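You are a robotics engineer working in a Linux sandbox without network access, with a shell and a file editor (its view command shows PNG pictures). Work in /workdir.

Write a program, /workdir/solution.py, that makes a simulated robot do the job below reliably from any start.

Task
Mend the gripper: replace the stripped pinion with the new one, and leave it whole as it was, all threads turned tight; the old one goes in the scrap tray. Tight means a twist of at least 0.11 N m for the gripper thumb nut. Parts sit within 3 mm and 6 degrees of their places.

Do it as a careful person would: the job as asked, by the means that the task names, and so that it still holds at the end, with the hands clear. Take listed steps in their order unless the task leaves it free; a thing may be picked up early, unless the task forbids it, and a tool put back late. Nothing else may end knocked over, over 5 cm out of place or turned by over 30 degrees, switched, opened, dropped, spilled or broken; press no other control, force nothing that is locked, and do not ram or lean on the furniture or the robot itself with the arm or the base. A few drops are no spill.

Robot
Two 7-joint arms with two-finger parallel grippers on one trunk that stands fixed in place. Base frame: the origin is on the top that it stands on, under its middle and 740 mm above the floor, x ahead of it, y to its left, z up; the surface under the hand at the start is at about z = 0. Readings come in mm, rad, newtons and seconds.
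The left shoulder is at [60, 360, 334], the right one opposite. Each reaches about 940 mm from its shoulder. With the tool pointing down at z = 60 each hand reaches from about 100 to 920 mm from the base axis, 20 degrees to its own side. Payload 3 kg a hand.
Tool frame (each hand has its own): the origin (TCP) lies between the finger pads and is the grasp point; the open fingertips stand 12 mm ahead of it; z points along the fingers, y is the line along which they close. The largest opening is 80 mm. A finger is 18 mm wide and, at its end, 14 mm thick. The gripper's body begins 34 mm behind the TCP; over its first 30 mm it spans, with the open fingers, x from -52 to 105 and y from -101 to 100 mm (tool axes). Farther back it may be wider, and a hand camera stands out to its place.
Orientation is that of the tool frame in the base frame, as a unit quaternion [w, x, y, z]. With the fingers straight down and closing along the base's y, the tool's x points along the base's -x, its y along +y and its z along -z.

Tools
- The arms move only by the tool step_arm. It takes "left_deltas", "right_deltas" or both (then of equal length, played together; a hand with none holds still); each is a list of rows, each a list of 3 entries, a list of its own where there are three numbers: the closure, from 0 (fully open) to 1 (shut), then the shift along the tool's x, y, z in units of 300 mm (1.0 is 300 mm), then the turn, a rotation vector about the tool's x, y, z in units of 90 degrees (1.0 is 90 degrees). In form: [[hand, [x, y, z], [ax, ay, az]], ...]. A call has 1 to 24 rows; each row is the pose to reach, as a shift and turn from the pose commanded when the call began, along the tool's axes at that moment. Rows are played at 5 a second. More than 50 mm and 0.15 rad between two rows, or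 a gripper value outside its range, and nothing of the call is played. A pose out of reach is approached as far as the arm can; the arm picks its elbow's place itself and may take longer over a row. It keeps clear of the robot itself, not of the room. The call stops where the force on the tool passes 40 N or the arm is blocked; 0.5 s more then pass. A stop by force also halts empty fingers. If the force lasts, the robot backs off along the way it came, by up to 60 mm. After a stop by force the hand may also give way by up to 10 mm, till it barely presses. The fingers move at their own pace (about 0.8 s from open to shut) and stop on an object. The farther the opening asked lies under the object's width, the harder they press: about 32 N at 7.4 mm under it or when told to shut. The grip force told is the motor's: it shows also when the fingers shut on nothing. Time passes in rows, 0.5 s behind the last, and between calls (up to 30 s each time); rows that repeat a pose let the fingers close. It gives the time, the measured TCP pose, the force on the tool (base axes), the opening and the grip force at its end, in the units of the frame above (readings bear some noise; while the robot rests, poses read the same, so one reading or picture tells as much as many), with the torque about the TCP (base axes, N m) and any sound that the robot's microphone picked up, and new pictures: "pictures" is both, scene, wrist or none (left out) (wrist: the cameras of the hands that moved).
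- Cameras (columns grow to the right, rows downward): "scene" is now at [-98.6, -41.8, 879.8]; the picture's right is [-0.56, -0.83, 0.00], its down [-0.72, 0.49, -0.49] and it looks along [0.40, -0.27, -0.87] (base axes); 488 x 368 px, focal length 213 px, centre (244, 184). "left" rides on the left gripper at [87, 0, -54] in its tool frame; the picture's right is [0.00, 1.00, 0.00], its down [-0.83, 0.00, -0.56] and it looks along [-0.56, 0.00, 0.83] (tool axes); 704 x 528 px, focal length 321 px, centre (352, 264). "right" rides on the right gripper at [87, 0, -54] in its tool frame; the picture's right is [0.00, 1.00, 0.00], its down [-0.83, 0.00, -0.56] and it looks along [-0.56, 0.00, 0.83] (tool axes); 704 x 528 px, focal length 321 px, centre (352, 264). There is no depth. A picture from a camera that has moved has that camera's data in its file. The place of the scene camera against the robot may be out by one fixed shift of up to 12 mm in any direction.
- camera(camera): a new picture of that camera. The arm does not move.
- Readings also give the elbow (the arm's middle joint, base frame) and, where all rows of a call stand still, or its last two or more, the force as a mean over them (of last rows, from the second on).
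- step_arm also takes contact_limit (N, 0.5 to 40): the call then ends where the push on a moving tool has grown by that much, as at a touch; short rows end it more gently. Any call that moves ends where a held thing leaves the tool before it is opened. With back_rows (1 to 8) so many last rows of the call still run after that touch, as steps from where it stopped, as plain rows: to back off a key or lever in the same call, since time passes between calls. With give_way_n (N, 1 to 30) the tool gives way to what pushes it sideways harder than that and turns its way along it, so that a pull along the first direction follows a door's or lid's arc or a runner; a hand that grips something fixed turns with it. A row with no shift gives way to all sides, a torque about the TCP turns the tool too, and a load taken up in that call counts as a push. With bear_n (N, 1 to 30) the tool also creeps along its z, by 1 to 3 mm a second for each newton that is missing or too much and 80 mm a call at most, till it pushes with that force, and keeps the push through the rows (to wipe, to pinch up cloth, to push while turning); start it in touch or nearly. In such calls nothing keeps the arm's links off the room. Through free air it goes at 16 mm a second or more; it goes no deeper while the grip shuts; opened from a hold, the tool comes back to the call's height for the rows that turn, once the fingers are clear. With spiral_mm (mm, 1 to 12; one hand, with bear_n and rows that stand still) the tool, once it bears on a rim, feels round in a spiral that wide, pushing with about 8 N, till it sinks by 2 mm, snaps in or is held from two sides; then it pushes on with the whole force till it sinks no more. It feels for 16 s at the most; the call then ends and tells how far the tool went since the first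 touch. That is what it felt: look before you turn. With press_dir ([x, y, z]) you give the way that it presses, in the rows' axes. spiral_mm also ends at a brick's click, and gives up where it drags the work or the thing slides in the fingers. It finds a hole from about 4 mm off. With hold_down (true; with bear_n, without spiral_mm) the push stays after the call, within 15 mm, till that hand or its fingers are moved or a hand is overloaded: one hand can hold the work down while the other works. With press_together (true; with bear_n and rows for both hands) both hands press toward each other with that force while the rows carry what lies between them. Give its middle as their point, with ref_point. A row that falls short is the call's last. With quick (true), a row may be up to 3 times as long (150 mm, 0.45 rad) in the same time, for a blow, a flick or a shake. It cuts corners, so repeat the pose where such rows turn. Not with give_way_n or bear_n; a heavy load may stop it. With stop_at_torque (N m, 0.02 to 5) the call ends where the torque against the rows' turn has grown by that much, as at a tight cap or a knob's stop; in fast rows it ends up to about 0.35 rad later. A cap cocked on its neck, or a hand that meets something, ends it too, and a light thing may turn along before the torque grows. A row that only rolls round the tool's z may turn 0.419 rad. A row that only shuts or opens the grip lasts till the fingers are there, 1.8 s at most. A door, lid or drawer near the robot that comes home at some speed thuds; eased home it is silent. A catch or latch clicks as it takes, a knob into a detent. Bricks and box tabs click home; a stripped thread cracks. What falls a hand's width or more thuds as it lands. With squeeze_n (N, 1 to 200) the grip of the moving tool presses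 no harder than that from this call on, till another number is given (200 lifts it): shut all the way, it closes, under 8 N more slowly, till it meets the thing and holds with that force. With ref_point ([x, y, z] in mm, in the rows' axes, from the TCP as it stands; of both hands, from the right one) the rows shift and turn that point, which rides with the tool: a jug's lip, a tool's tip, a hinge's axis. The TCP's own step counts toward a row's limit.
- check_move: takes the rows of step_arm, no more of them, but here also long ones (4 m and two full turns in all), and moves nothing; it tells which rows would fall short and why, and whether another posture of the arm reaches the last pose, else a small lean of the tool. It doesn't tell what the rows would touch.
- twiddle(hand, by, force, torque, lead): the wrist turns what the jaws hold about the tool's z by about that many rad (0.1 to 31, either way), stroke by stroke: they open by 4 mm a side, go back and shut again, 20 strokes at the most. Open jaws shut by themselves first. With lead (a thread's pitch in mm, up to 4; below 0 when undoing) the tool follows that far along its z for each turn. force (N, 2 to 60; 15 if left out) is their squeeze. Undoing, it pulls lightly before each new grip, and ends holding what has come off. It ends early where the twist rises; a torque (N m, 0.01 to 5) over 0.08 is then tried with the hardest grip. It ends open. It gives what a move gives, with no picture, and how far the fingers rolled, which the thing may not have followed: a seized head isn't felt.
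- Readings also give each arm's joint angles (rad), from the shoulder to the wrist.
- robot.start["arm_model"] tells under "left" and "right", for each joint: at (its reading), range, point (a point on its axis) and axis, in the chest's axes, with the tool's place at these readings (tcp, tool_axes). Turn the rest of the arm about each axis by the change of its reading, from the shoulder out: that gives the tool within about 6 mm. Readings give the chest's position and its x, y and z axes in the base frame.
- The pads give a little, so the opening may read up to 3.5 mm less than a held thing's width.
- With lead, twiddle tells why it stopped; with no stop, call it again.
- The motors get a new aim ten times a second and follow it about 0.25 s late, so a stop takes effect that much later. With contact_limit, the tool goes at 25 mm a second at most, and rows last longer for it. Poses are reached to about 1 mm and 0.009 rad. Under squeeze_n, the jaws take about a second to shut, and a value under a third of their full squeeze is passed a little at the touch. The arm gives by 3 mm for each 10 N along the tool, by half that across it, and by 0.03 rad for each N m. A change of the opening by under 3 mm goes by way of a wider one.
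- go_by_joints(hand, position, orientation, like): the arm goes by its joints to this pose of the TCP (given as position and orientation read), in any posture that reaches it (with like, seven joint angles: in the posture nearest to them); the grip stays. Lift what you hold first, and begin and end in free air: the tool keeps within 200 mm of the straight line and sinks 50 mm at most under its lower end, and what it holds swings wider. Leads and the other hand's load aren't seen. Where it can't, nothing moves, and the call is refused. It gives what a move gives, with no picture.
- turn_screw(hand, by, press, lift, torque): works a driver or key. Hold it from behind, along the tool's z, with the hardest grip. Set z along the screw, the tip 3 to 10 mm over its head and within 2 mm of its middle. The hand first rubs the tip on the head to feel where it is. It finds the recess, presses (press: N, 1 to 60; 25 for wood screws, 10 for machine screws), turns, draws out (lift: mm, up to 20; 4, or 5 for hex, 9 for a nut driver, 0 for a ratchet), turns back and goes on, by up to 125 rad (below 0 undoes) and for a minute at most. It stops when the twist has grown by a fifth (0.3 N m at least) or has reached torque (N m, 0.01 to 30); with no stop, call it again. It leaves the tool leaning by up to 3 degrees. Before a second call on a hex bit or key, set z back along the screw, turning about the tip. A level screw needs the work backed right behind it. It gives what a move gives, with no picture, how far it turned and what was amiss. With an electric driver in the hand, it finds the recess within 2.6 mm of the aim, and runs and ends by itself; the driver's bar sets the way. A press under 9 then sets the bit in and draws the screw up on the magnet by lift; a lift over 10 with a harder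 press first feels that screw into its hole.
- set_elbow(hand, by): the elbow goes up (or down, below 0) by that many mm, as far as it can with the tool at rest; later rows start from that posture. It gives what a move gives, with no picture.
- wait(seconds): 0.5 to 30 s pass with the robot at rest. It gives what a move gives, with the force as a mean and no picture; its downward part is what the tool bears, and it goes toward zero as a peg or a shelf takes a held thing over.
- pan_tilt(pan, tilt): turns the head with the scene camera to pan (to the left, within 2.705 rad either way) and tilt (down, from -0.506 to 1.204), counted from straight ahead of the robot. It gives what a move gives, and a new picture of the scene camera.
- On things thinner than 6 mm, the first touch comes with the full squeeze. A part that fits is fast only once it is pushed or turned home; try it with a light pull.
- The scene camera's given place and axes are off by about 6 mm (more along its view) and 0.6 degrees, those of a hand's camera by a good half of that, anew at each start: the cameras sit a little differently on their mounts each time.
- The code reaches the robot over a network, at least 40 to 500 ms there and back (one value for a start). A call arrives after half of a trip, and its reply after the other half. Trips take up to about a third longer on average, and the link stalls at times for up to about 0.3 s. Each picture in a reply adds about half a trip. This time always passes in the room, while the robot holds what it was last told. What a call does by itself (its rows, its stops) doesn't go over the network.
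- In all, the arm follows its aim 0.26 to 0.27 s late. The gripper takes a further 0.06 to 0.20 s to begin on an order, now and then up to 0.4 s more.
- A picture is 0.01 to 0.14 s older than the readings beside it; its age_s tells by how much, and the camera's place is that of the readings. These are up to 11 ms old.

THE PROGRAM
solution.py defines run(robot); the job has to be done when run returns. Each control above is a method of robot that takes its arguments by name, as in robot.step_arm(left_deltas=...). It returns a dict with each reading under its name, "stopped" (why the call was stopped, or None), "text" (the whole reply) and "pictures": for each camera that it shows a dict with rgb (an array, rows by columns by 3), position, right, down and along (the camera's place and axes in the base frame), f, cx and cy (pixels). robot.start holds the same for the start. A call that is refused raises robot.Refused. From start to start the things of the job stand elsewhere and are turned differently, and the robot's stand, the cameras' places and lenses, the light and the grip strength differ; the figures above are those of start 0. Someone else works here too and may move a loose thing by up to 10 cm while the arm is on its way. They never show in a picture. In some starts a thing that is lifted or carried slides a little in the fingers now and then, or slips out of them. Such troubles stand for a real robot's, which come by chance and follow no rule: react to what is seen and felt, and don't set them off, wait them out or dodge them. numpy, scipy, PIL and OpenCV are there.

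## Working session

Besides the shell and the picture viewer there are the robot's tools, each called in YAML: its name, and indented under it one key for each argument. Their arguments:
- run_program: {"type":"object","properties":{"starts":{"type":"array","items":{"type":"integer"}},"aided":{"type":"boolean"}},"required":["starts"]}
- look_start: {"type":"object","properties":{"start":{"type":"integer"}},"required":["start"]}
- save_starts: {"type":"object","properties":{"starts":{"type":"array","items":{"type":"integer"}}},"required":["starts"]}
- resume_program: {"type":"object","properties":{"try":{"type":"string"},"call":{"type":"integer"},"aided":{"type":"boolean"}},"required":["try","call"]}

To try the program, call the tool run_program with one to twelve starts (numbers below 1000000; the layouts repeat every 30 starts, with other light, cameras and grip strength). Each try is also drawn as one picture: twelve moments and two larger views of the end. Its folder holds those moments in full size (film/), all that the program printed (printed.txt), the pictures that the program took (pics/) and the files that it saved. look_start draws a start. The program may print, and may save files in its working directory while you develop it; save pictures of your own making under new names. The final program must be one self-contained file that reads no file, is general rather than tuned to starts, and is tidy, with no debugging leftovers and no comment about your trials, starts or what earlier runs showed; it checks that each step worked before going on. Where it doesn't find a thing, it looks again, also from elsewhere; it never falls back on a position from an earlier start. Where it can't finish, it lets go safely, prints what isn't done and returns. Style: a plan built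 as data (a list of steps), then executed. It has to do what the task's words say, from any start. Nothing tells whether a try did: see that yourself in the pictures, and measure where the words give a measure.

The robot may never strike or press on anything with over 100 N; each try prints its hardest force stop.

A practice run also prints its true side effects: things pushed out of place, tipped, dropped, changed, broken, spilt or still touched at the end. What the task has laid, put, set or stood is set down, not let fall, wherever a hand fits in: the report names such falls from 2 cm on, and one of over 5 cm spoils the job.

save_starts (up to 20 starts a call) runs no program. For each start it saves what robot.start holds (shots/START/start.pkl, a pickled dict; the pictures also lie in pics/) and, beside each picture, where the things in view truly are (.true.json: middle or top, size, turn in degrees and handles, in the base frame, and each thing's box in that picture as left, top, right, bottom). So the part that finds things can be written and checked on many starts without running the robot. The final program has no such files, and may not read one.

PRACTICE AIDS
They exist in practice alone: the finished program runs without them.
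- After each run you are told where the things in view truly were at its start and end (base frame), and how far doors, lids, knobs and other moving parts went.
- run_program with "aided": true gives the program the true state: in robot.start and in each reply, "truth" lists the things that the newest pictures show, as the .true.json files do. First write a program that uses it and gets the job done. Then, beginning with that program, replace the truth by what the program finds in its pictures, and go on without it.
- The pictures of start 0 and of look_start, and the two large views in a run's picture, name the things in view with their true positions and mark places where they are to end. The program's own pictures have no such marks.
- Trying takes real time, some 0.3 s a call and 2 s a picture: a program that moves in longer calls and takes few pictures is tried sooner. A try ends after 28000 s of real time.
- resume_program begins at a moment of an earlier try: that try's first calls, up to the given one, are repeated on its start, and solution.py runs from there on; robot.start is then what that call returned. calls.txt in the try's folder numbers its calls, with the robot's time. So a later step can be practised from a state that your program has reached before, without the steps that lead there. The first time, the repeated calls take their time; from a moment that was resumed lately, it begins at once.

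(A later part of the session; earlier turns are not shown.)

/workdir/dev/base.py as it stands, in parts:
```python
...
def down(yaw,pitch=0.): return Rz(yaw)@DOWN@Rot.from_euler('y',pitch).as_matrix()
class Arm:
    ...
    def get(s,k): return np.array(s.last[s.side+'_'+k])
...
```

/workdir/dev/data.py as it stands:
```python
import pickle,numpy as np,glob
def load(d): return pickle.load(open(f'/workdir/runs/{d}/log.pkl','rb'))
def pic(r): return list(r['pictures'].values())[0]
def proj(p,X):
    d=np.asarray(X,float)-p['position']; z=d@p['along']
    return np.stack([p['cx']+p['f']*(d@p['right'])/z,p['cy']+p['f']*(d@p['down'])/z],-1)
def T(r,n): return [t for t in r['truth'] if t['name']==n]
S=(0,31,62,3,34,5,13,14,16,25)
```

View /tmp/m1.png

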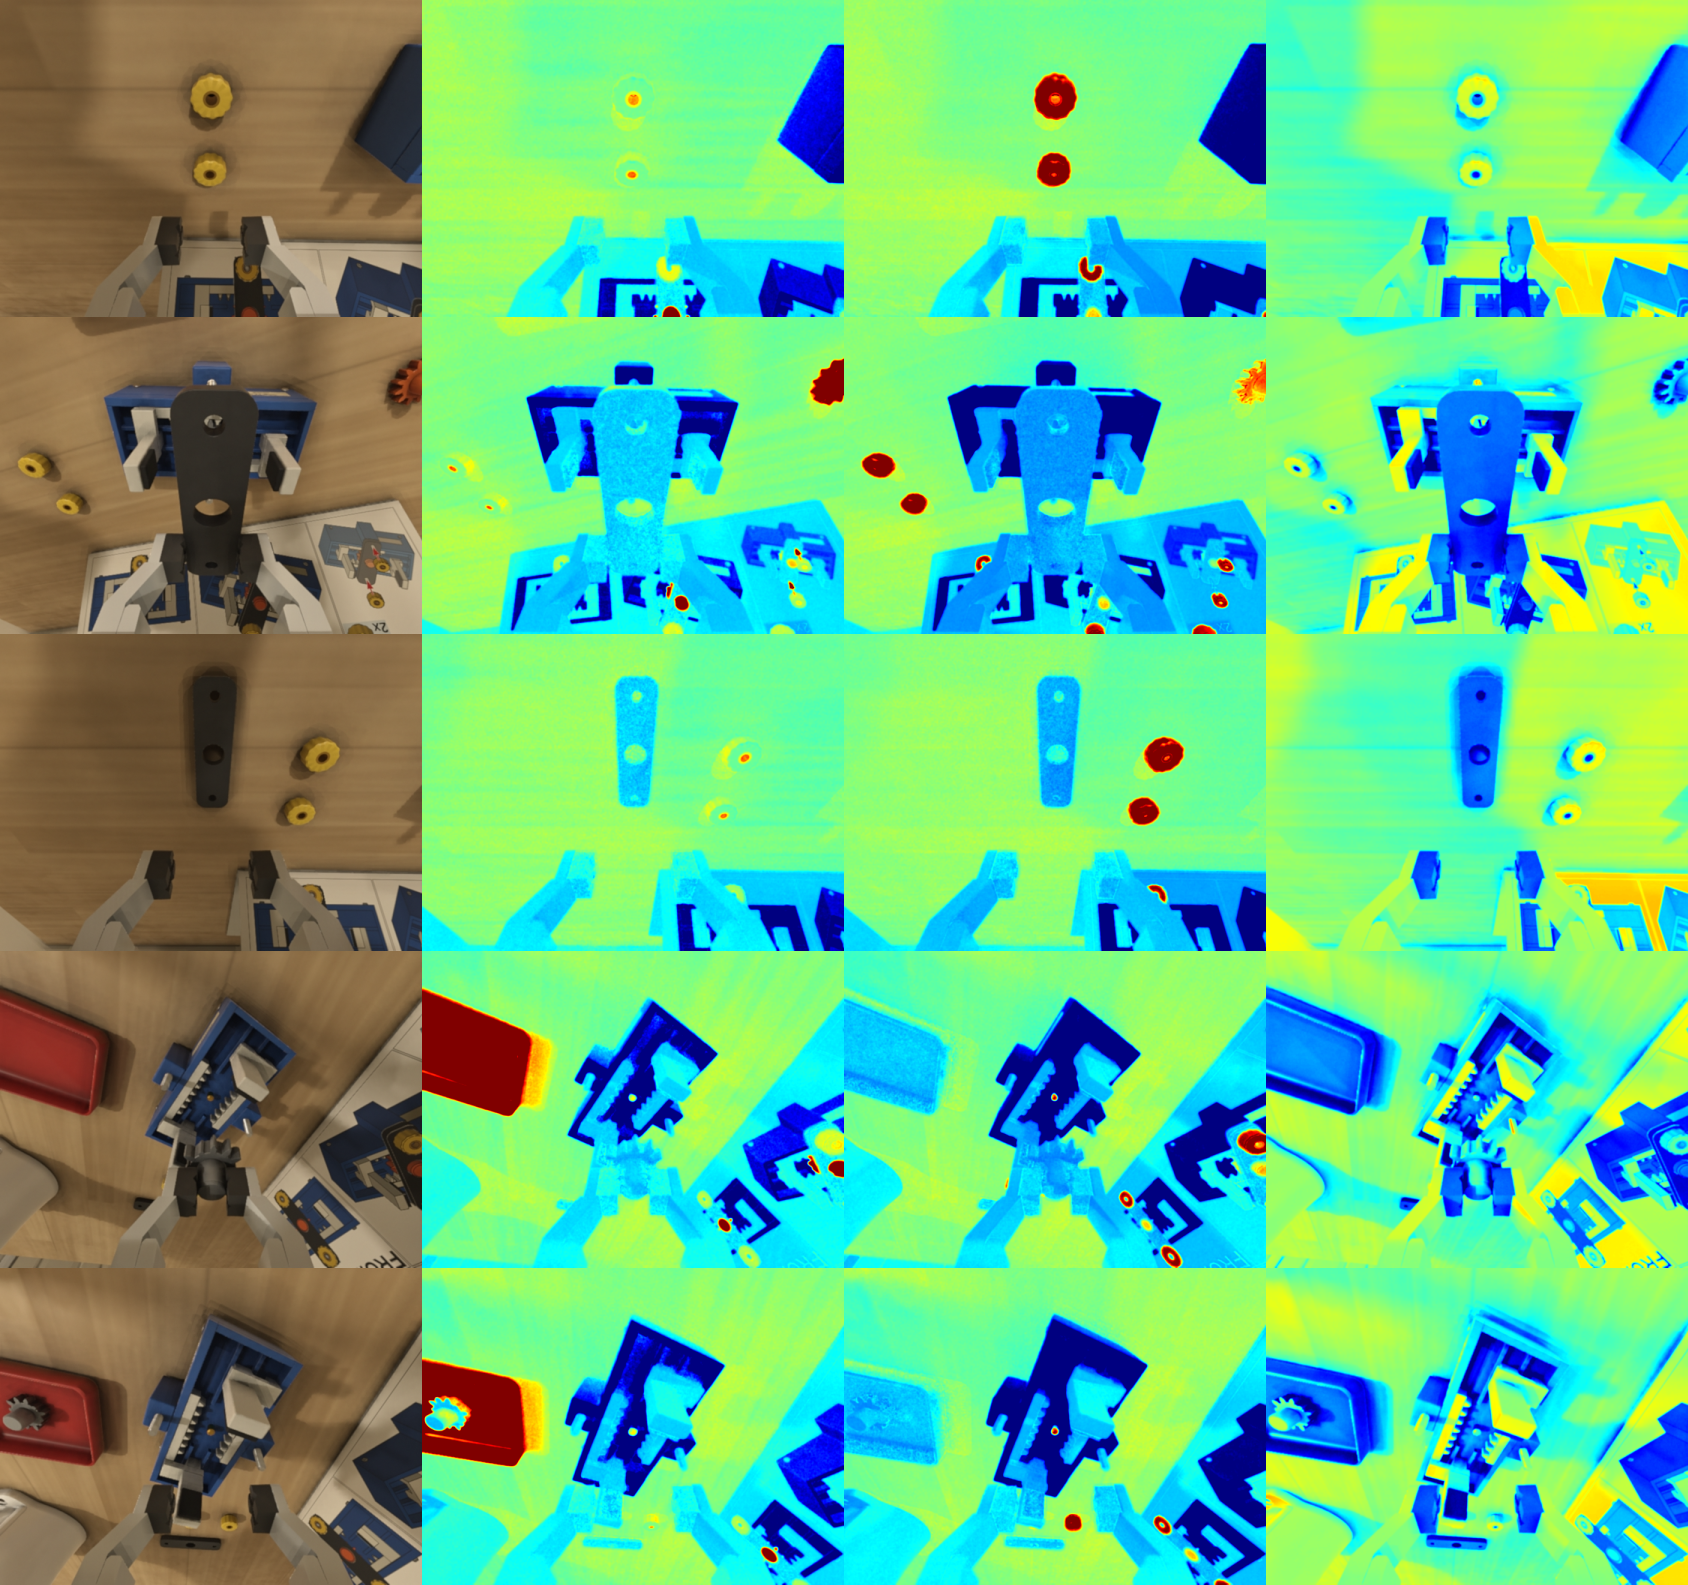

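```bash
cd /workdir/dev; cat > vis.py <<'E'
import cv2
import numpy as np
from scipy.ndimage import map_coordinates
from scipy.optimize import least_squares
from scipy.spatial.transform import Rotation

PI = np.pi

def frame(position=(0, 0, 0), turn=(0, 0, 0)):
    m = np.eye(4)
    m[:3, :3] = Rotation.from_rotvec(turn).as_matrix()
    m[:3, 3] = position
    return m

def flat(x, y, z, yaw=0.0):
    return frame((x, y, z), (0, 0, yaw))

def carry(pose, points):
    return np.asarray(points, float) @ pose[:3, :3].T + pose[:3, 3]

def circle(radius, x=0.0, y=0.0, n=24):
    a = np.arange(n) * 2 * PI / n
    return np.c_[x + radius * np.cos(a), y + radius * np.sin(a)]

def oblong(hx, hy, corner=0.0, x=0.0, y=0.0):
    arc = np.linspace(0, PI / 2, 5) if corner else np.zeros(1)
    return np.vstack([np.c_[x + sx * (hx - corner) + corner * np.cos(arc + k * PI / 2),
                            y + sy * (hy - corner) + corner * np.sin(arc + k * PI / 2)]
                      for k, (sx, sy) in enumerate(((1, 1), (-1, 1), (-1, -1), (1, -1)))])

def prism(outline, low, high, upper=None):
    upper = outline if upper is None else upper
    return np.stack([np.c_[outline, np.full(len(outline), low)], np.c_[upper, np.full(len(upper), high)]])

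class Shape:
    def __init__(self, colour, solids, bores=(), spacing=1.5):
        self.colour, self.solids, self.bores = colour, solids, bores
        points, tangents = [], []
        for ends in [*solids, *bores]:
            edges = [*zip(ends[0], ends[1])] + [e for ring in ends for e in zip(ring, np.roll(ring, 1, 0))]
            for a, b in edges:
                length = np.linalg.norm(b - a)
                n = int(np.ceil(length / spacing))
                points += [a + (b - a) * (i + 0.5) / n for i in range(n)]
                tangents += [(b - a) / length] * n
        self.points, self.tangents = np.array(points), np.array(tangents)

def pinion(colour, tip=17.5, root=12.2, wt=.9, wr=2.4, h=10, hub=8, top=24.5, low=0):
    tooth = np.array([[root-.5, -wr], [tip, -wt], [tip, wt], [root-.5, wr]])
    teeth = [carry(flat(0, 0, 0, k * PI / 6), prism(tooth, low, h)) for k in range(12)]
    return Shape(colour, [prism(circle(root), 0, h), prism(circle(hub), h, top), *teeth])

def sample(image, pixels):
    return map_coordinates(image, [pixels[..., 1], pixels[..., 0]], order=1, mode='constant')

def soft(x):
    return np.clip(x, -1, 1)

class View:
    FINE = 3
    def __init__(self, picture, mount=np.eye(4), fingers=()):
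        axes = Rotation.from_matrix(np.c_[picture['right'], picture['down'], picture['along']])
        self.given = frame(picture['position'], axes.as_rotvec())
        self.pose = self.given @ mount
        self.f, self.centre = picture['f'], np.array([picture['cx'], picture['cy']]) - 0.5
        self.rgb = picture['rgb']
        log = np.log(cv2.GaussianBlur(picture['rgb'].astype(np.float32), (0, 0), 0.8) + 6)
        tints = np.stack([log[..., 0] - log[..., 1], log[..., 1] - log[..., 2], log[..., 1]])
        wood = (abs(tints[0] - 0.23) < 0.12) & (abs(tints[1] - 0.38) < 0.2)
        self.red, self.warm, self.light = tints - np.median(tints[:, wood], 1)[:, None, None]
        self.size = self.red.shape
        self.fingers = self.draw(fingers)[1::3, 1::3] > 0
        self.cache = {}

    def project(self, points, pose=None):
        d = carry(np.linalg.inv(self.pose if pose is None else pose), points)
        return self.centre + self.f * d[..., :2] / np.maximum(d[..., 2:], 1)

    def on_level(self, pixels, z):
        pixels = np.asarray(pixels, float)
        rays = np.concatenate([(pixels - self.centre) / self.f, np.ones_like(pixels[..., :1])], -1) @ self.pose[:3, :3].T
        return self.pose[:3, 3] + rays * (z - self.pose[2, 3]) / np.minimum(rays[..., 2:], -1e-3)

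    def draw(self, solids, bores=()):
        mask = np.zeros((self.size[0] * self.FINE, self.size[1] * self.FINE), np.uint8)
        def hull(points):
            return cv2.convexHull((self.project(points.reshape(-1, 3)) * self.FINE + 1).astype(np.float32))
        for solid in solids:
            cv2.fillConvexPoly(mask, np.int32(np.round(hull(solid))), 1)
        for low, high in bores:
            area, clear = cv2.intersectConvexConvex(hull(low), hull(high))
            if area > 0:
                cv2.fillConvexPoly(mask, np.int32(np.round(clear)), 0)
        return mask

    def evidence(self, colour):
        if colour not in self.cache:
            red, warm, light = self.red, self.warm, self.light
            wood = np.minimum(0.13 - abs(warm), 0.13 - abs(red)) / 0.05
            e = soft({'yellow': lambda: np.minimum((warm - 0.25) / 0.12, (0.25 - red) / 0.1),
                 'orange': lambda: np.minimum((red - 0.24) / 0.1, (warm + 0.02) / 0.08),
                 'red': lambda: np.minimum((red - 0.42) / 0.15, (0.02 - warm) / 0.08),
                 'blue': lambda: np.where(red + warm < -0.55, (-0.55 - red - warm) / 0.3, -soft((red + warm + 0.55) / 0.2) * (wood > -3)),
                 'grey': lambda: np.minimum((-0.2 - red - warm) / 0.1, (red + warm + 0.8) / 0.15),
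                 'black': lambda: np.minimum(np.minimum((-0.2 - red - warm) / 0.1, (red + warm + 0.8) / 0.15), (-0.5 - light) / 0.2),
                 }[colour]())
            e[self.fingers] = np.maximum(e[self.fingers], 0) if colour in ('yellow', 'orange') else 0
            self.cache[colour] = e
        return self.cache[colour]

    def outline(self, shape, pose, reach):
        mask = self.draw([carry(pose, s) for s in shape.solids], [carry(pose, b) for b in shape.bores])
        at = self.project(carry(pose, shape.points))
        along = self.project(carry(pose, shape.points + 0.1 * shape.tangents)) - at
        normal = along[:, ::-1] * (1, -1) / (np.linalg.norm(along, axis=1)[:, None] + 1e-9)
        side = [map_coordinates(mask, ((at + s * normal) * self.FINE + 1).T[::-1], order=0).astype(int) for s in (-0.5, 0.5)]
        out = side[0] - side[1]
        keep = out != 0
        points, at, normal = shape.points[keep], at[keep], normal[keep] * out[keep, None]
        steps = np.arange(-reach - 2, reach + 2.01, 0.25)
        profile = sample(self.evidence(shape.colour), at[:, None] + steps[:, None] * normal[:, None])
        total = np.cumsum(profile, 1)
        contrast = np.minimum(total[:, 8:-8] - total[:, :-16], total[:, 8:-8] - total[:, 16:]) / 8
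        score = (2 * total[:, 8:-8] - total[:, :-16] - total[:, 16:]) / 16 - 0.3 * abs(steps[8:-8]) / reach * (contrast < 9)
        peak = (profile[:, 8:-8] > 0) & (profile[:, 9:-7] <= 0) & (contrast > 0.15)
        k = np.where(peak, score, -9).argmax(1)
        row = np.arange(len(k))
        found = peak[row, k]
        a, b = profile[row, k + 8], profile[row, k + 9]
        offset = steps[k + 8] + 0.25 * a / np.maximum(a - b, 1e-6)
        seen = (abs(profile[:, len(steps) // 2 - 8:len(steps) // 2 + 9]) > 0).all(1) | found
        return points[found], normal[found], (at * normal).sum(1)[found] + offset[found], seen.sum()

def fit(views, shape, pose, freedom, axes=None, calibrate=False, reaches=(12, 6, 3, 2, 2)):
    axes = np.eye(4) if axes is None else axes.copy()
    if axes[:3, 3].any() == False:
        axes[:3, 3] = pose[:3, 3]
    spread = np.r_[freedom, np.array([4, 4, 4, 0.006, 0.006, 0.006]) * calibrate]
    free = np.flatnonzero(spread)
    rest = np.linalg.inv(axes) @ pose
    def unpack(x):
        v = np.zeros(12)
        v[free] = x[:-1] * spread[free]
        return axes @ frame(v[:3], v[3:6]) @ rest, frame(v[6:9], v[9:])
    def misfit(x):
        part, mount = unpack(x)
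        return np.concatenate([(v.project(carry(part, p), v.given @ mount if calibrate else None) * n).sum(1) - d + 0.3 * x[-1]
                               for v, (p, n, d, _) in zip(views, edges)])
    x = np.zeros(len(free) + 1)
    for reach in reaches:
        edges = [v.outline(shape, unpack(x)[0], reach) for v in views]
        x = least_squares(lambda x: np.r_[misfit(x) / (0.25 * reach), 0.5 * x], x, loss='soft_l1', max_nfev=12).x
        if calibrate:
            for v in views:
                v.pose = v.given @ unpack(x)[1]
    r = misfit(x)
    return unpack(x)[0], (abs(r) < 1.2).sum() / max(sum(e[3] for e in edges), 20), dict(rms=r.std() if len(r) else 9, n=len(r), bias=.3 * x[-1], mount=unpack(x)[1])

def yaw_of(p): return np.arctan2(p[1, 0], p[0, 0])
def overlay(v, shape, pose, scale=3, pad=25):
    m = v.draw([carry(pose, s) for s in shape.solids], [carry(pose, b) for b in shape.bores])
    im = cv2.resize(v.rgb, None, fx=3, fy=3, interpolation=cv2.INTER_CUBIC)
    im = np.clip(im * 1.4, 0, 255).astype(np.uint8)
    im[m > cv2.erode(m, np.ones((3, 3), np.uint8))] = (0, 255, 255)
    ys, xs = np.nonzero(m)
    return im[max(ys.min() - pad, 0):ys.max() + pad, max(xs.min() - pad, 0):xs.max() + pad]
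def sheet(ims, cols, size=400, out='/tmp/m1.png'):
    W = np.zeros((size * ((len(ims) + cols - 1) // cols), size * cols, 3), np.uint8)
    for k, im in enumerate(ims):
        s = size / max(im.shape[:2]); im = cv2.resize(im, None, fx=s, fy=s, interpolation=cv2.INTER_AREA if s < 1 else cv2.INTER_CUBIC)[:size, :size]
        W[k // cols * size:k // cols * size + im.shape[0], k % cols * size:k % cols * size + im.shape[1]] = im
    cv2.imwrite(out, W[..., ::-1])
E
cat > t1.py <<'E'
from vis import *
from data import *
import time
np.set_printoptions(precision=2,suppress=True,linewidth=200)
fix,log=load('009_start2'); M=frame(fix[:3],fix[3:]); print(fix)
NUT=Shape('yellow',[prism(circle(11.8),0,16)])
BR=Shape('black',[prism(oblong(51,14,6),0,8)],[prism(circle(r,x),0,8) for r,x in ((3.5,-40),(3.5,40),(8.7,0))],2)
HO=Shape('blue',[prism(oblong(70,30.7),0,47),prism(oblong(10,50),0,47)],spacing=3)
NEW=pinion('orange'); OLD=pinion('grey')
ims=[]
for i,name,sh,dz in ((14,'gripper thumb nut',NUT,8),(21,'gripper thumb nut',NUT,8),(29,'gripper thumb nut',NUT,8),(29,'bearing bridge',BR,4),(37,'bearing bridge',BR,4),(15,'pinion',NEW,12),(30,'pinion',NEW,12),(37,'stripped pinion',OLD,12),(15,'gripper housing',HO,33),(30,'gripper housing',HO,33),(31,'gripper housing',HO,33),(38,'gripper housing',HO,33)):
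    r=log[i][1]; v=View(pic(r),M); t=[t for t in T(r,name) if sh is not NUT or t['centre'][2]<20][0]
    c=np.array(t['centre']); t0=time.time()
    P,q,info=fit([v],sh,flat(c[0]+2,c[1]-1,c[2]-dz if sh is OLD else 0,np.radians(t['yaw']+(90 if sh is BR else 0)+2)),[20,20,0,0,0,.5])
    print(i,name,c,t['yaw'],P[:3,3],round(np.degrees(yaw_of(P)),1),round(q,2),round(info['rms'],2),info['n'],round(info['bias'],2),round(time.time()-t0,2))
    ims.append(overlay(v,sh,P))
sheet(ims,4)
E
python3 t1.py
```

```text
[-0.61  0.15 -0.43  0.    0.    0.  ]
14 gripper thumb nut [ 301. -300.    8.] -101.0 [ 300.92 -299.95    0.  ] -102.6 0.62 0.86 82 0.29 0.03
21 gripper thumb nut [ 301. -300.    8.] -101.0 [ 301.83 -299.97    0.  ] -99.0 0.68 1.04 101 0.24 0.02
29 gripper thumb nut [ 301. -300.    8.] -101.0 [ 300.41 -300.3     0.  ] -96.3 0.6 0.69 83 0.63 0.03
29 bearing bridge [ 302. -378.    4.] -91.0 [ 303.02 -378.4     0.  ] -0.9 0.72 0.81 243 -0.26 0.02
37 bearing bridge [ 302. -378.    4.] -91.0 [ 303.17 -384.34    0.  ] 7.8 0.24 0.63 44 -1.43 0.03
15 pinion [324.  54.  12.] 74.0 [322.99  53.64   0.  ] 74.5 0.66 0.61 104 -0.67 0.02
30 pinion [324.  54.  12.] 74.0 [322.71  53.64   0.  ] 74.6 0.64 0.71 108 -0.67 0.02
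37 stripped pinion [ 145. -136.   16.] -80.0 [ 144.07 -136.52    4.  ] -80.5 0.27 0.24 42 -1.52 0.02
15 gripper housing [ 309. -116.   33.] -104.0 [ 309.32 -116.38    0.  ] -103.9 0.65 0.5 134 -0.18 0.02
30 gripper housing [ 311. -117.   33.] -108.0 [ 311.38 -116.92    0.  ] -107.4 0.6 0.63 140 -0.2 0.02
31 gripper housing [ 311. -117.   33.] -108.0 [ 311.01 -117.01    0.  ] -107.3 0.62 0.68 136 -0.01 0.02
38 gripper housing [ 311. -117.   33.] -108.0 [ 311.59 -117.45    0.  ] -107.3 0.62 0.46 136 -0.06 0.02
```

View /tmp/m1.png

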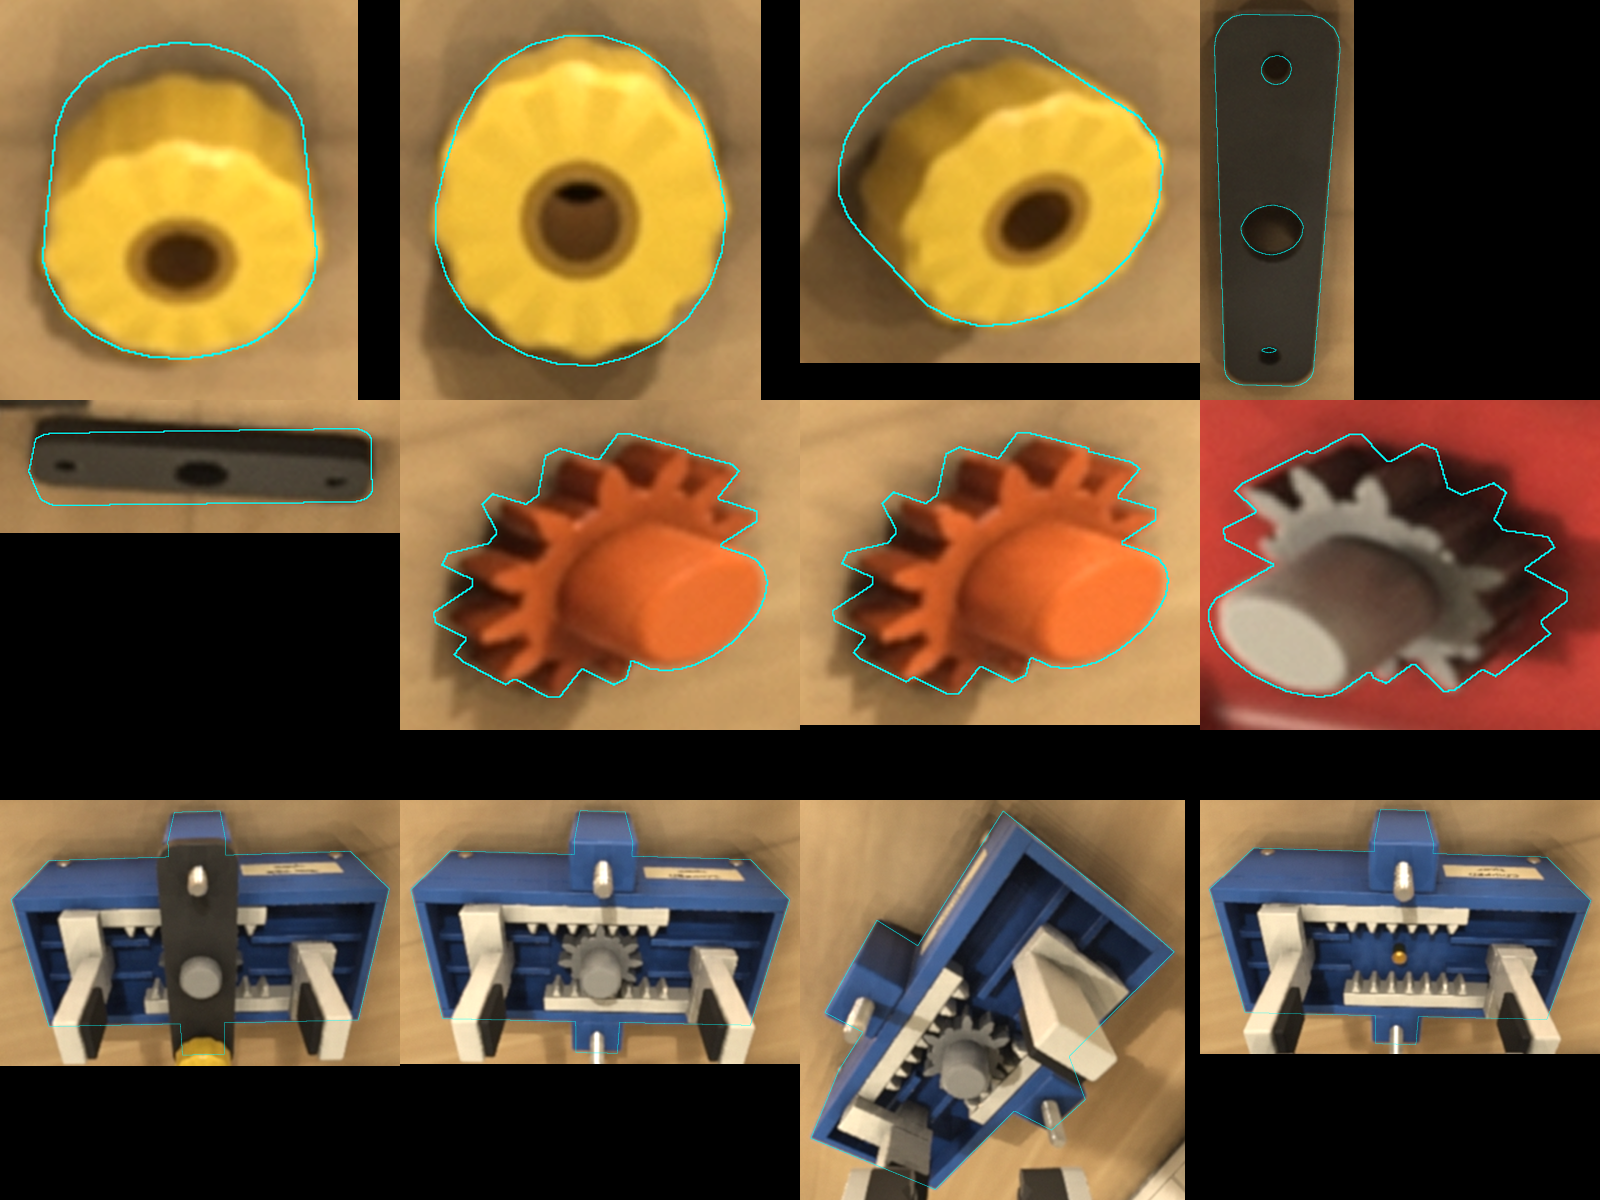

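```bash
cd /workdir/dev; cat > t2.py <<'E'
from vis import *
from data import *
from scipy.optimize import minimize
np.set_printoptions(precision=2,suppress=True,linewidth=200)
L=[load('009_start2'),load('009_start32')]
cal=pickle.load(open('cal007.pkl','rb'))
def cases(name,idx,dz,low=True):
    o=[]
    for fix,log in L:
        for i in idx:
            r=log[i][1]; v=View(pic(r),frame(fix[:3],fix[3:]))
            for t in T(r,name):
                c=t['centre']
                if low and c[2]>20: continue
                uv=v.project(c)
                if not(40<uv[0]<664 and 30<uv[1]<350): continue
                o.append((v,flat(c[0],c[1],0,np.radians(t['yaw']+dz))))
    return o
def tune(make,x0,C,step):
    def cost(x,show=False):
        sh=make(*x); s=0
        for v,P in C:
            P2,q,i=fit([v],sh,P,[3,3,0,0,0,.1],reaches=(3,2))
            p,n,d,_=v.outline(sh,P2,4); r=(v.project(carry(P2,p))*n).sum(1)-d
            s+=np.minimum(abs(r),1.5).mean()
            if show: print(P2[:2,3]-P[:2,3],round(q,2),round(i['bias'],2),end=' | ')
        return s/len(C)
    x=np.array(x0,float); best=cost(x)
    for k in (1,.5,.25):
        for rep in range(2):
            for j in range(len(x)):
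                for sg in (1,-1):
                    while True:
                        y=x.copy(); y[j]+=sg*k*step[j]; c=cost(y)
                        if c<best-1e-3: x,best=y,c
                        else: break
    print('\n',x,best); cost(x,True); print()
def nut(r,low,top,rc,dep):
    a=np.arange(24)*PI/12
    return Shape('yellow',[prism(circle(r),low,top),prism(circle(rc),0,low)])
tune(lambda r,low,top,rc:nut(r,low,top,rc,0),[11.8,4,16,7],cases('gripper thumb nut',(14,21,22,29,30,38,13),0),[.3,1,.5,1])
def br(hx,hy,c,h,r1,r2): return Shape('black',[prism(oblong(hx,hy,c),0,h)],[prism(circle(r,x),0,h) for r,x in ((r1,-40),(r1,40),(r2,0))],2)
tune(br,[51,14,6,8,3.5,8.7],cases('bearing bridge',(29,),90),[.5,.3,1,.5,.3,.3])
def ho(hx,hy,h,lx,ly,lz,c): return Shape('blue',[prism(oblong(hx,hy,c),0,h),prism(oblong(lx,ly),lz,h)],spacing=4)
tune(ho,[70,30.7,47,10,50,0,1],cases('gripper housing',(15,22,30,31,37,38),0,False),[.4,.4,.5,.5,.5,1,.5])
tune(lambda *x:pinion('orange',*x),[17.5,12.2,.9,2.4,10,8,24.5],cases('pinion',(15,22,30,36,11),0),[.4,.5,.3,.4,1,.3,.5])
E
time python3 t2.py
```

```text
 [11.95  6.   16.    6.75] 0.40671548525957313
[-0.26  0.19] 0.97 0.29 | [0.35 0.04] 0.87 0.5 | [-0.6   0.11] 0.96 0.32 | [0.51 1.07] 1.0 0.15 | [-0.19  1.21] 0.99 0.22 | [-0.32 -0.01] 0.96 -0.09 | [-1.31  0.04] 0.99 -0.03 | [0.4  0.94] 1.0 0.1 | [-0.17  1.08] 0.99 0.13 | [0.59 0.35] 0.99 0.01 | [0.16 0.4 ] 0.97 0.12 | [ 0.   -0.88] 1.0 0.26 | [ 0.47 -0.72] 0.91 0.21 | [ 0.   -0.61] 1.0 0.14 | [-0.03  0.67] 1.0 0.0 | [-0.43  0.71] 0.98 0.01 | [-0.05 -0.73] 0.98 -0.04 | [-0.45 -0.82] 1.0 -0.02 | [-0.01  0.78] 0.98 0.05 | [-0.37  0.82] 0.98 0.06 | [0.08 0.57] 1.0 -0.24 | [-0.38  0.62] 0.97 -0.19 | 

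 [49.62 13.77  4.    7.62  3.5   8.7 ] 0.5295403188555592
[ 1.03 -0.38] 0.79 0.06 | [ 0.15 -0.62] 0.8 0.0 | 

 [69.8  30.7  47.   11.75 49.62  0.25  0.25] 0.40963226879270237
[ 0.22 -0.27] 0.87 -0.05 | [-0.02  0.61] 0.79 -0.09 | [0.31 0.1 ] 0.87 0.01 | [-0.19  0.27] 0.72 -0.07 | [-0.08 -0.  ] 0.72 -0.02 | [ 0.45 -0.43] 0.85 0.19 | [-0.49 -0.56] 0.87 -0.02 | [-0.63 -0.4 ] 0.82 0.09 | [-0.1  -0.51] 0.9 -0.01 | [-0.2  -0.28] 0.75 -0.06 | [-0.63  0.32] 0.66 0.24 | [-0.21 -0.14] 0.88 -0.11 | 

 [17.1  11.7   0.6   5.2  11.    7.85 25.  ] 0.5127331478114779
[-1.6  -1.07] 0.68 -0.19 | [-1.67 -1.23] 0.69 -0.31 | [-1.89 -1.11] 0.7 -0.21 | [-1.78 -1.02] 0.69 -0.17 | [-1.57 -0.98] 0.66 -0.58 | [-1.28 -1.15] 0.7 -0.01 | [-1.33 -1.17] 0.69 0.08 | [-1.24 -0.93] 0.67 0.01 | [-1.18 -0.72] 0.74 -0.21 | 
real	0m32.594s
user	0m32.363s
sys	0m0.313s
```

```bash
cd /workdir/dev; tail -5 ../runs/009_start2/calls.txt | cut -c1-200; cat > hand.py <<'E'

def wrap(angle, period=2 * PI):
    return (angle + period / 2) % period - period / 2

def pointing(position, yaw, pitch=0.0):
    return flat(*position, yaw) @ frame(turn=(0, PI + pitch, 0))

def heading(pose):
    return np.arctan2(-pose[0, 1], pose[1, 1])

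def raised(pose, dz):
    return frame((0, 0, dz)) @ pose

def rotvec(pose):
    return Rotation.from_matrix(pose[:3, :3]).as_rotvec()

class Hand:
    def __init__(self, robot, side):
        self.robot, self.side = robot, side
        self.sign = 1 if side == 'left' else -1
        self.base = np.array([60.0, 360.0 * self.sign])
        self.mount = np.eye(4)
        self.read(robot.start)
        self.aim, self.opening = self.pose.copy(), self.width

    def read(self, reply):
        w, x, y, z = reply[self.side + '_orientation']
        self.pose = frame(reply[self.side + '_position'], Rotation.from_quat([x, y, z, w]).as_rotvec())
        self.width = reply[self.side + '_grip_width']
        self.reply = reply

    def mid_yaw(self, position):
        x, y = position[:2] - self.base
        return np.arctan2(y, x) - self.sign * PI / 4

    def yaw(self, pose):
        mid = self.mid_yaw(pose[:3, 3])
        return mid + wrap(heading(pose) - mid)

    def line(self, start, goal, pace=40.0):
        spin = self.yaw(goal) - self.yaw(start)
        lean = rotvec(np.linalg.inv(flat(0, 0, 0, spin) @ start) @ goal)
        a, b = start[:3, 3], goal[:3, 3]
        n = int(max(np.linalg.norm(b - a) / pace, (abs(spin) + np.linalg.norm(lean)) / 0.145)) + 1
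        poses = []
        for t in np.arange(1, n + 1) / n:
            pose = flat(0, 0, 0, t * spin) @ start @ frame(turn=t * lean)
            pose[:3, 3] = a + t * (b - a)
            poses.append(pose)
        return poses

    def rows(self, path):
        steps = [(np.linalg.inv(self.aim) @ pose, opening) for pose, opening in path]
        return {self.side + '_deltas': [[float(np.clip(1 - opening / 80, 0, 1)), (step[:3, 3] / 300).tolist(), (rotvec(step) / (PI / 2)).tolist()] for step, opening in steps]}

    def play(self, path, pictures='none', **options):
        for first in range(0, len(path), 24):
            part = path[first:first + 24]
            last = first + 24 >= len(path)
            self.read(self.robot.step_arm(**self.rows(part), pictures=pictures if last else 'none', **options))
            self.aim, self.opening = part[-1]
            if self.reply['stopped'] or 'bear_n' in options or 'out of reach' in self.reply['text']:
                self.aim = self.pose.copy()
            if self.reply['stopped']:
                break
        return self.reply['stopped']

    def go(self, goal=None, opening=None, pace=40.0, hold=0, **options):
        goal = self.aim if goal is None else goal
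        opening = self.opening if opening is None else opening
        return self.play([(p, opening) for p in self.line(self.aim, goal, pace) + [goal] * hold], **options)

    def settle(self, goal, tol=.3):
        for _ in range(5):
            error = goal[:3, 3] - self.pose[:3, 3]
            if np.linalg.norm(error[:2]) < tol and abs(error[2]) < 1:
                break
            self.go(frame(0.7 * error) @ self.aim)

    def look(self, goal=None):
        self.go(goal, hold=1, pictures='wrist')
        w = self.width / 2
        fingers = [carry(self.pose, s * np.array([1, k, 1])) for k in (1, -1) for s in (
            prism(oblong(10.5, 8, y=w + 7.5), -9, 13.5), prism(oblong(12, 14, y=w + 20), -40, -6, oblong(11, 8, y=w + 9)))]
        return View(self.reply['pictures'][self.side], self.mount, fingers)
E
cat > mech1.py <<'E'

import pickle
NUT=Shape('yellow',[prism(circle(12),6,16),prism(circle(7),0,6)])
BR=Shape('black',[prism(oblong(50,14,5),0,8)],[prism(circle(r,x),0,8) for r,x in ((3.5,-40),(3.5,40),(8.7,0))],2)
HO=Shape('blue',[prism(oblong(69.9,30.7),0,47),prism(oblong(11.8,49.8),0,47)],spacing=3)
NEW=pinion('orange')
inv=np.linalg.inv
def run(robot):
    out=open('out.txt','w'); log=[]
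    def P(*a): print(*a,file=out,flush=True)
    np.set_printoptions(precision=2,suppress=True,linewidth=200)
    A=Hand(robot,'left'); A.mount=frame([-0.61,0.15,-0.43])
    A.mount=frame(MOUNT[:3],MOUNT[3:])
    def look(tag,goal=None):
        v=A.look(goal); log.append((tag,A.reply)); pickle.dump(log,open('log.pkl','wb')); return v
    def tt(*n): return [(t['name'][-6:],t['centre'],t['yaw'],t['tilt']) for t in A.reply['truth'] if any(k in t['name'] for k in n)]
    def st(tag): r=A.reply; P(tag,r['left_position'],r.get('left_mean force',r['left_wrist_force']),r['left_ft_torque'],r['left_grip_width'],r['left_grip_force'],(r['stopped'] or '')[28:90],r['time_s'])
    def sh(T): return np.r_[T[:3,3],np.degrees(rotvec(T))]
    FL=[10,10,0,0,0,.2]
    H=flat(311.4,-117,0,np.radians(-107.4))
    def over(p,yaw,dist,pitch):
        T=pointing((0,0,0),yaw,pitch); T[:3,3]=np.array(p)-T[:3,:3]@(np.array([-.5618,0,.8273])*dist+[87,0,-54]); return T
    A.go(raised(A.aim,25))
    G=flat(324,54,0,np.radians(74))
    for yaw,d,pi in ((0,150,.55),(-1,130,.4),(.6,120,0),(-.3,110,0)):
        v=look('new',over([324,54,12],yaw,d,pi) if pi else pointing([324,54,70],yaw)); G2,q,i=fit([v],NEW,G,FL); P('new',sh(G2),q,i['bias'])
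    G=G2
    hy=heading(H)
    yi=hy+PI/2-1.2
    yg=-.3+wrap(heading(G)-(hy-yi)+.3,PI/6)
    g=pointing([*G[:2,3],26],yg); A.go(raised(g,25),30); A.go(g); A.settle(g); A.go(opening=9,hold=2); st('grip')
    held=inv(A.pose)@G; P('expected',sh(held))
    A.go(raised(g,30))
    def inhand(v,shape,held):
        T,q,i=fit([v],shape,A.pose@held,[3,.7,3,.01,.1,.15 if shape is NEW else .02 if shape is BR else 0],axes=A.pose); h=inv(A.pose)@T
        P('inhand',h[:3,3],np.degrees(rotvec(h@inv(held))),round(q,2),round(i['bias'],2)); return h
    v=look('new held'); held=inhand(v,NEW,held)
    A.go(raised(g,110)); A.go(pointing([*H[:2,3],135],yi))
    def housing(v):
        nonlocal H
        H,q,i=fit([v],HO,H,FL); P('housing',sh(H),round(q,2))
    def level(T):
        return pointing(T[:3,3],heading(T))
    def target(seat,held,period=None):
        T=seat@inv(held); y=heading(T); T=pointing([0,0,0],y); T[:3,3]=seat[:3,3]-T[:3,:3]@held[:3,3]; return T
    v=look('new over'); housing(v); held=inhand(v,NEW,held)
    def jaws():
        return [np.round((inv(H)@np.r_[t['centre'],1])[0],1) for t in A.reply['truth'] if 'jaw' in t['name']]
    for dx,dy,da in ((0,0,0),(1,0,0),(0,1,0),(2,0,0),(0,2,0),(0,0,4),(0,0,8),(0,0,15),(0,0,0)):
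        k=wrap(heading(pointing([0,0,0],yi)@held)-heading(H),PI/6); s=flat(*H[:2,3],36,heading(pointing([0,0,0],yi)@held)-k+np.radians(da)); s[:3,3]+=H[:3,:3]@[dx,dy,0]
        g=target(s,held); A.go(raised(g,14)); A.settle(raised(g,14)); P('== pinion',dx,dy,da,'err',(A.pose@held)[:3,3]-s[:3,3])
        A.go(raised(A.aim,-16),pace=4,contact_limit=6); st('down'); P(' z',(A.pose@held)[2,3]-36)
        if (A.pose@held)[2,3]>38:
            A.go(hold=8,bear_n=8); st('bear'); P(' z',(A.pose@held)[2,3]-36)
        if (dx,dy,da)==(0,0,0) and len(log)>9: break
        A.go(raised(A.aim,18),pace=8); v=look('new up',raised(g,45)); housing(v); held=inhand(v,NEW,held); P(jaws())
    A.go(opening=26,hold=1); A.go(raised(A.aim,70)); v=look('new in',pointing([*H[:2,3],130],hy+PI/2)); housing(v); P(tt('pinion'),jaws())
    # bridge
    B=flat(302.5,-378.4,0,0.)
    v=look('bridge',pointing([330,-378,110],0)); B,q,i=fit([v],BR,B,FL); P('bridge',sh(B),q)
    g=pointing(carry(B,[27,0,15.5]),heading(B)); A.go(raised(g,25),38); A.go(g); A.settle(g); A.go(opening=20,hold=2); st('grip'); held=inv(A.pose)@B; P('expected',sh(held))
    A.go(raised(g,30)); v=look('bridge held'); held=inhand(v,BR,held)
    A.go(raised(g,115)); s=H@flat(0,0,47,PI/2); A.go(raised(target(s,held),65))
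    v=look('bridge over'); housing(v); held=inhand(v,BR,held)
    for j,(dx,dy,da) in enumerate(((0,0,0),(1,0,0),(0,1,0),(2,0,0),(0,2,0),(0,0,1.5),(0,0,3),(0,0,0))):
        s=H@flat(dx,dy,47,PI/2+np.radians(da)); g=target(s,held)
        A.go(raised(g,24)); A.settle(raised(g,24)); P('== bridge',dx,dy,da,'err',sh(inv(s)@A.pose@held))
        A.go(raised(A.aim,-26),pace=4,contact_limit=4); st('down'); P(' z',(A.pose@held)[2,3]-47)
        if (A.pose@held)[2,3]>49:
            A.go(hold=8,bear_n=5); st('bear'); P(' z',(A.pose@held)[2,3]-47)
        if j==7: break
        A.go(raised(A.aim,25),pace=8); v=look('bridge up',raised(g,55)); housing(v); held=inhand(v,BR,held)
    A.go(opening=38,hold=1); A.go(raised(A.aim,70)); v=look('bridge in',pointing([*H[:2,3],130],hy+PI/2)); housing(v); P(tt('pinion','bridge'),jaws())
    for k,xy in ((-1,(301,-300)),(1,(356,-301))):
        A.go(pointing([*xy,130],0)); v=look('nut',pointing([*xy,70],0)); N,q,i=fit([v],NUT,flat(*xy,0),[10,10,0,0,0,0]); P('nut',sh(N),q)
        g=pointing([*N[:2,3],16],0); A.go(raised(g,25),34); A.go(g); A.settle(g); A.go(opening=17,hold=2); st('grip'); held=inv(A.pose)@N
        A.go(raised(g,110)); s=H@flat(0,40*k,61); 
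        def tg(s,yaw):
            T=pointing([0,0,0],yaw); T[:3,3]=s[:3,3]-T[:3,:3]@held[:3,3]; return T
        A.go(raised(tg(s,.6),50)); v=look('nut over'); housing(v); held=inhand(v,NUT,held)
        for j,(dx,dy) in enumerate(((0,0),(1,0),(2,0),(0,3),(0,0)) if k<0 else ((0,0),)):
            s=H@flat(dx,40*k+dy,61); g=tg(s,.6)
            A.go(raised(g,10)); A.settle(raised(g,10)); P('== nut',dx,dy,'err',(A.pose@held)[:3,3]-s[:3,3])
            A.go(raised(A.aim,-12),pace=3,contact_limit=4); st('down'); P(' z',(A.pose@held)[2,3]-61)
            if (A.pose@held)[2,3]>63:
                A.go(hold=8,bear_n=5); st('bear'); P(' z',(A.pose@held)[2,3]-61)
            if j==4 or k>0: break
            A.go(raised(A.aim,12),pace=4,contact_limit=6); st('up'); v=look('nut up',raised(g,40)); housing(v); held=inhand(v,NUT,held)
        xy=carry(H,[0,40*k,0])[:2]; z=A.pose[2,3]
        top=z; cs=19; co=31; press=4.5; span=2.4; y1=.6
        for j in range(19):
            z=max(top-j*span/6.283,top-6) if j else top
            zz=z+(0 if j==0 else -3)
            at=lambda yaw,dz: pointing([*xy,zz+dz],yaw)
            if j: A.go(at(y1,0),co); A.go(opening=cs)
            A.go(at(y1,-press),cs)
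            slow=j>=13
            n=24 if slow else 6
            stop=A.play([(at(y1-span*(i+1)/n,-press-(0 if slow else span/6.283*(i+1)/n)),cs) for i in range(n)],stop_at_torque=.15 if slow else .3)
            st('turn %d'%j); P('   yaw',round(y1-A.yaw(A.pose),2))
            if stop:
                for m in range(8 if k>0 else 2):
                    A.go(pointing([*xy,zz-press],A.yaw(A.aim)-.05),hold=3); st('  more'); P('   yaw',round(y1-A.yaw(A.pose),3),[l for l in A.reply['text'].split('\n') if 'sound' in l or 'crack' in l])
            ye=A.yaw(A.aim); A.go(at(ye,0),hold=0); A.go(opening=co)
            if j in (0,1,2,7,12) or stop:
                look('turn'); P([(t['centre'],t['yaw'],t['foot_top_z']) for t in A.reply['truth'] if 'nut' in t['name'] and t['centre'][2]>30])
            if stop: break
            A.play([(at(ye+(y1-ye)*(i+1)/6,0),co) for i in range(6)])
        A.go(raised(A.aim,60)); v=look('nut in',pointing([*H[:2,3],130],hy+PI/2)); housing(v); P(tt('pinion','bridge','nut'),jaws())
E
python3 - <<'E'
import pickle
fix,_=pickle.load(open('/workdir/runs/009_start2/log.pkl','rb'))
s=open('vis.py').read().split('def yaw_of')[0]+open('hand.py').read()+'MOUNT=%r\n'%[float(x) for x in fix]+open('mech1.py').read()
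open('../solution.py','w').write(s)
import sys; sys.path.insert(0,'..')
import solution as S, numpy as np
from base import down
print(np.allclose(S.pointing([0,0,0],.4,.3)[:3,:3],down(.4,.3)), S.heading(S.pointing([0,0,0],.4,.3)), S.heading(S.flat(0,0,0,.4)))
E
```

```text
199 354.1 s camera
200 357.0 s step_arm
201 357.2 s camera
202 360.1 s step_arm
203 360.3 s camera
True 0.39999999999999997 0.39999999999999997
```

resume_program:
  try: "009_start2"
  call: 203
  aided: true

```text
start 2: the program ran to its end; ended at 1066 s after 497 calls; force stops 0; side effects: none; picture: runs/011_start2/film.png
truly, at the start (base frame, mm): gripper housing middle [309.0, -117.0, 33.0], turned -106.0 degrees; gripper jaw middle [297.0, -128.0, 65.0], turned -106.0 degrees; gripper jaw middle [320.0, -107.0, 65.0], turned 74.0 degrees; pinion middle [324.0, 54.0, 12.0], turned 74.0 degrees; bearing bridge middle [309.0, -117.0, 51.0], turned -106.0 degrees; gripper thumb nut middle [270.0, -106.0, 63.0], turned -106.0 degrees; gripper thumb nut middle [347.0, -128.0, 63.0], turned -106.0 degrees; stripped pinion middle [309.0, -117.0, 48.0], turned -106.0 degrees; grip scrap tray top [146.0, -136.0, 4.0], turned -8.0 degrees; gripper leaflet middle [553.0, -140.0, 133.0], turned -92.0 degrees; pinion board middle [344.0, 151.0, 7.0], turned -100.0 degrees
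truly, at the end (base frame, mm): gripper housing middle [317.0, -110.0, 33.0], turned -143.0 degrees; gripper jaw middle [301.0, -112.0, 65.0], turned -143.0 degrees; gripper jaw middle [334.0, -107.0, 65.0], turned 37.0 degrees; pinion middle [317.0, -110.0, 48.0], turned -20.0 degrees; bearing bridge middle [317.0, -110.0, 51.0], turned -143.0 degrees; gripper thumb nut middle [293.0, -78.0, 63.0], turned 100.0 degrees; gripper thumb nut middle [341.0, -141.0, 63.0], turned -39.0 degrees; stripped pinion middle [145.0, -136.0, 16.0], turned -80.0 degrees; grip scrap tray top [146.0, -136.0, 4.0], turned -8.0 degrees; scrap tray middle [146.0, -136.0, 12.0], turned -8.0 degrees; gripper leaflet middle [553.0, -140.0, 133.0], turned -92.0 degrees; pinion board middle [344.0, 151.0, 7.0], turned -100.0 degrees
```

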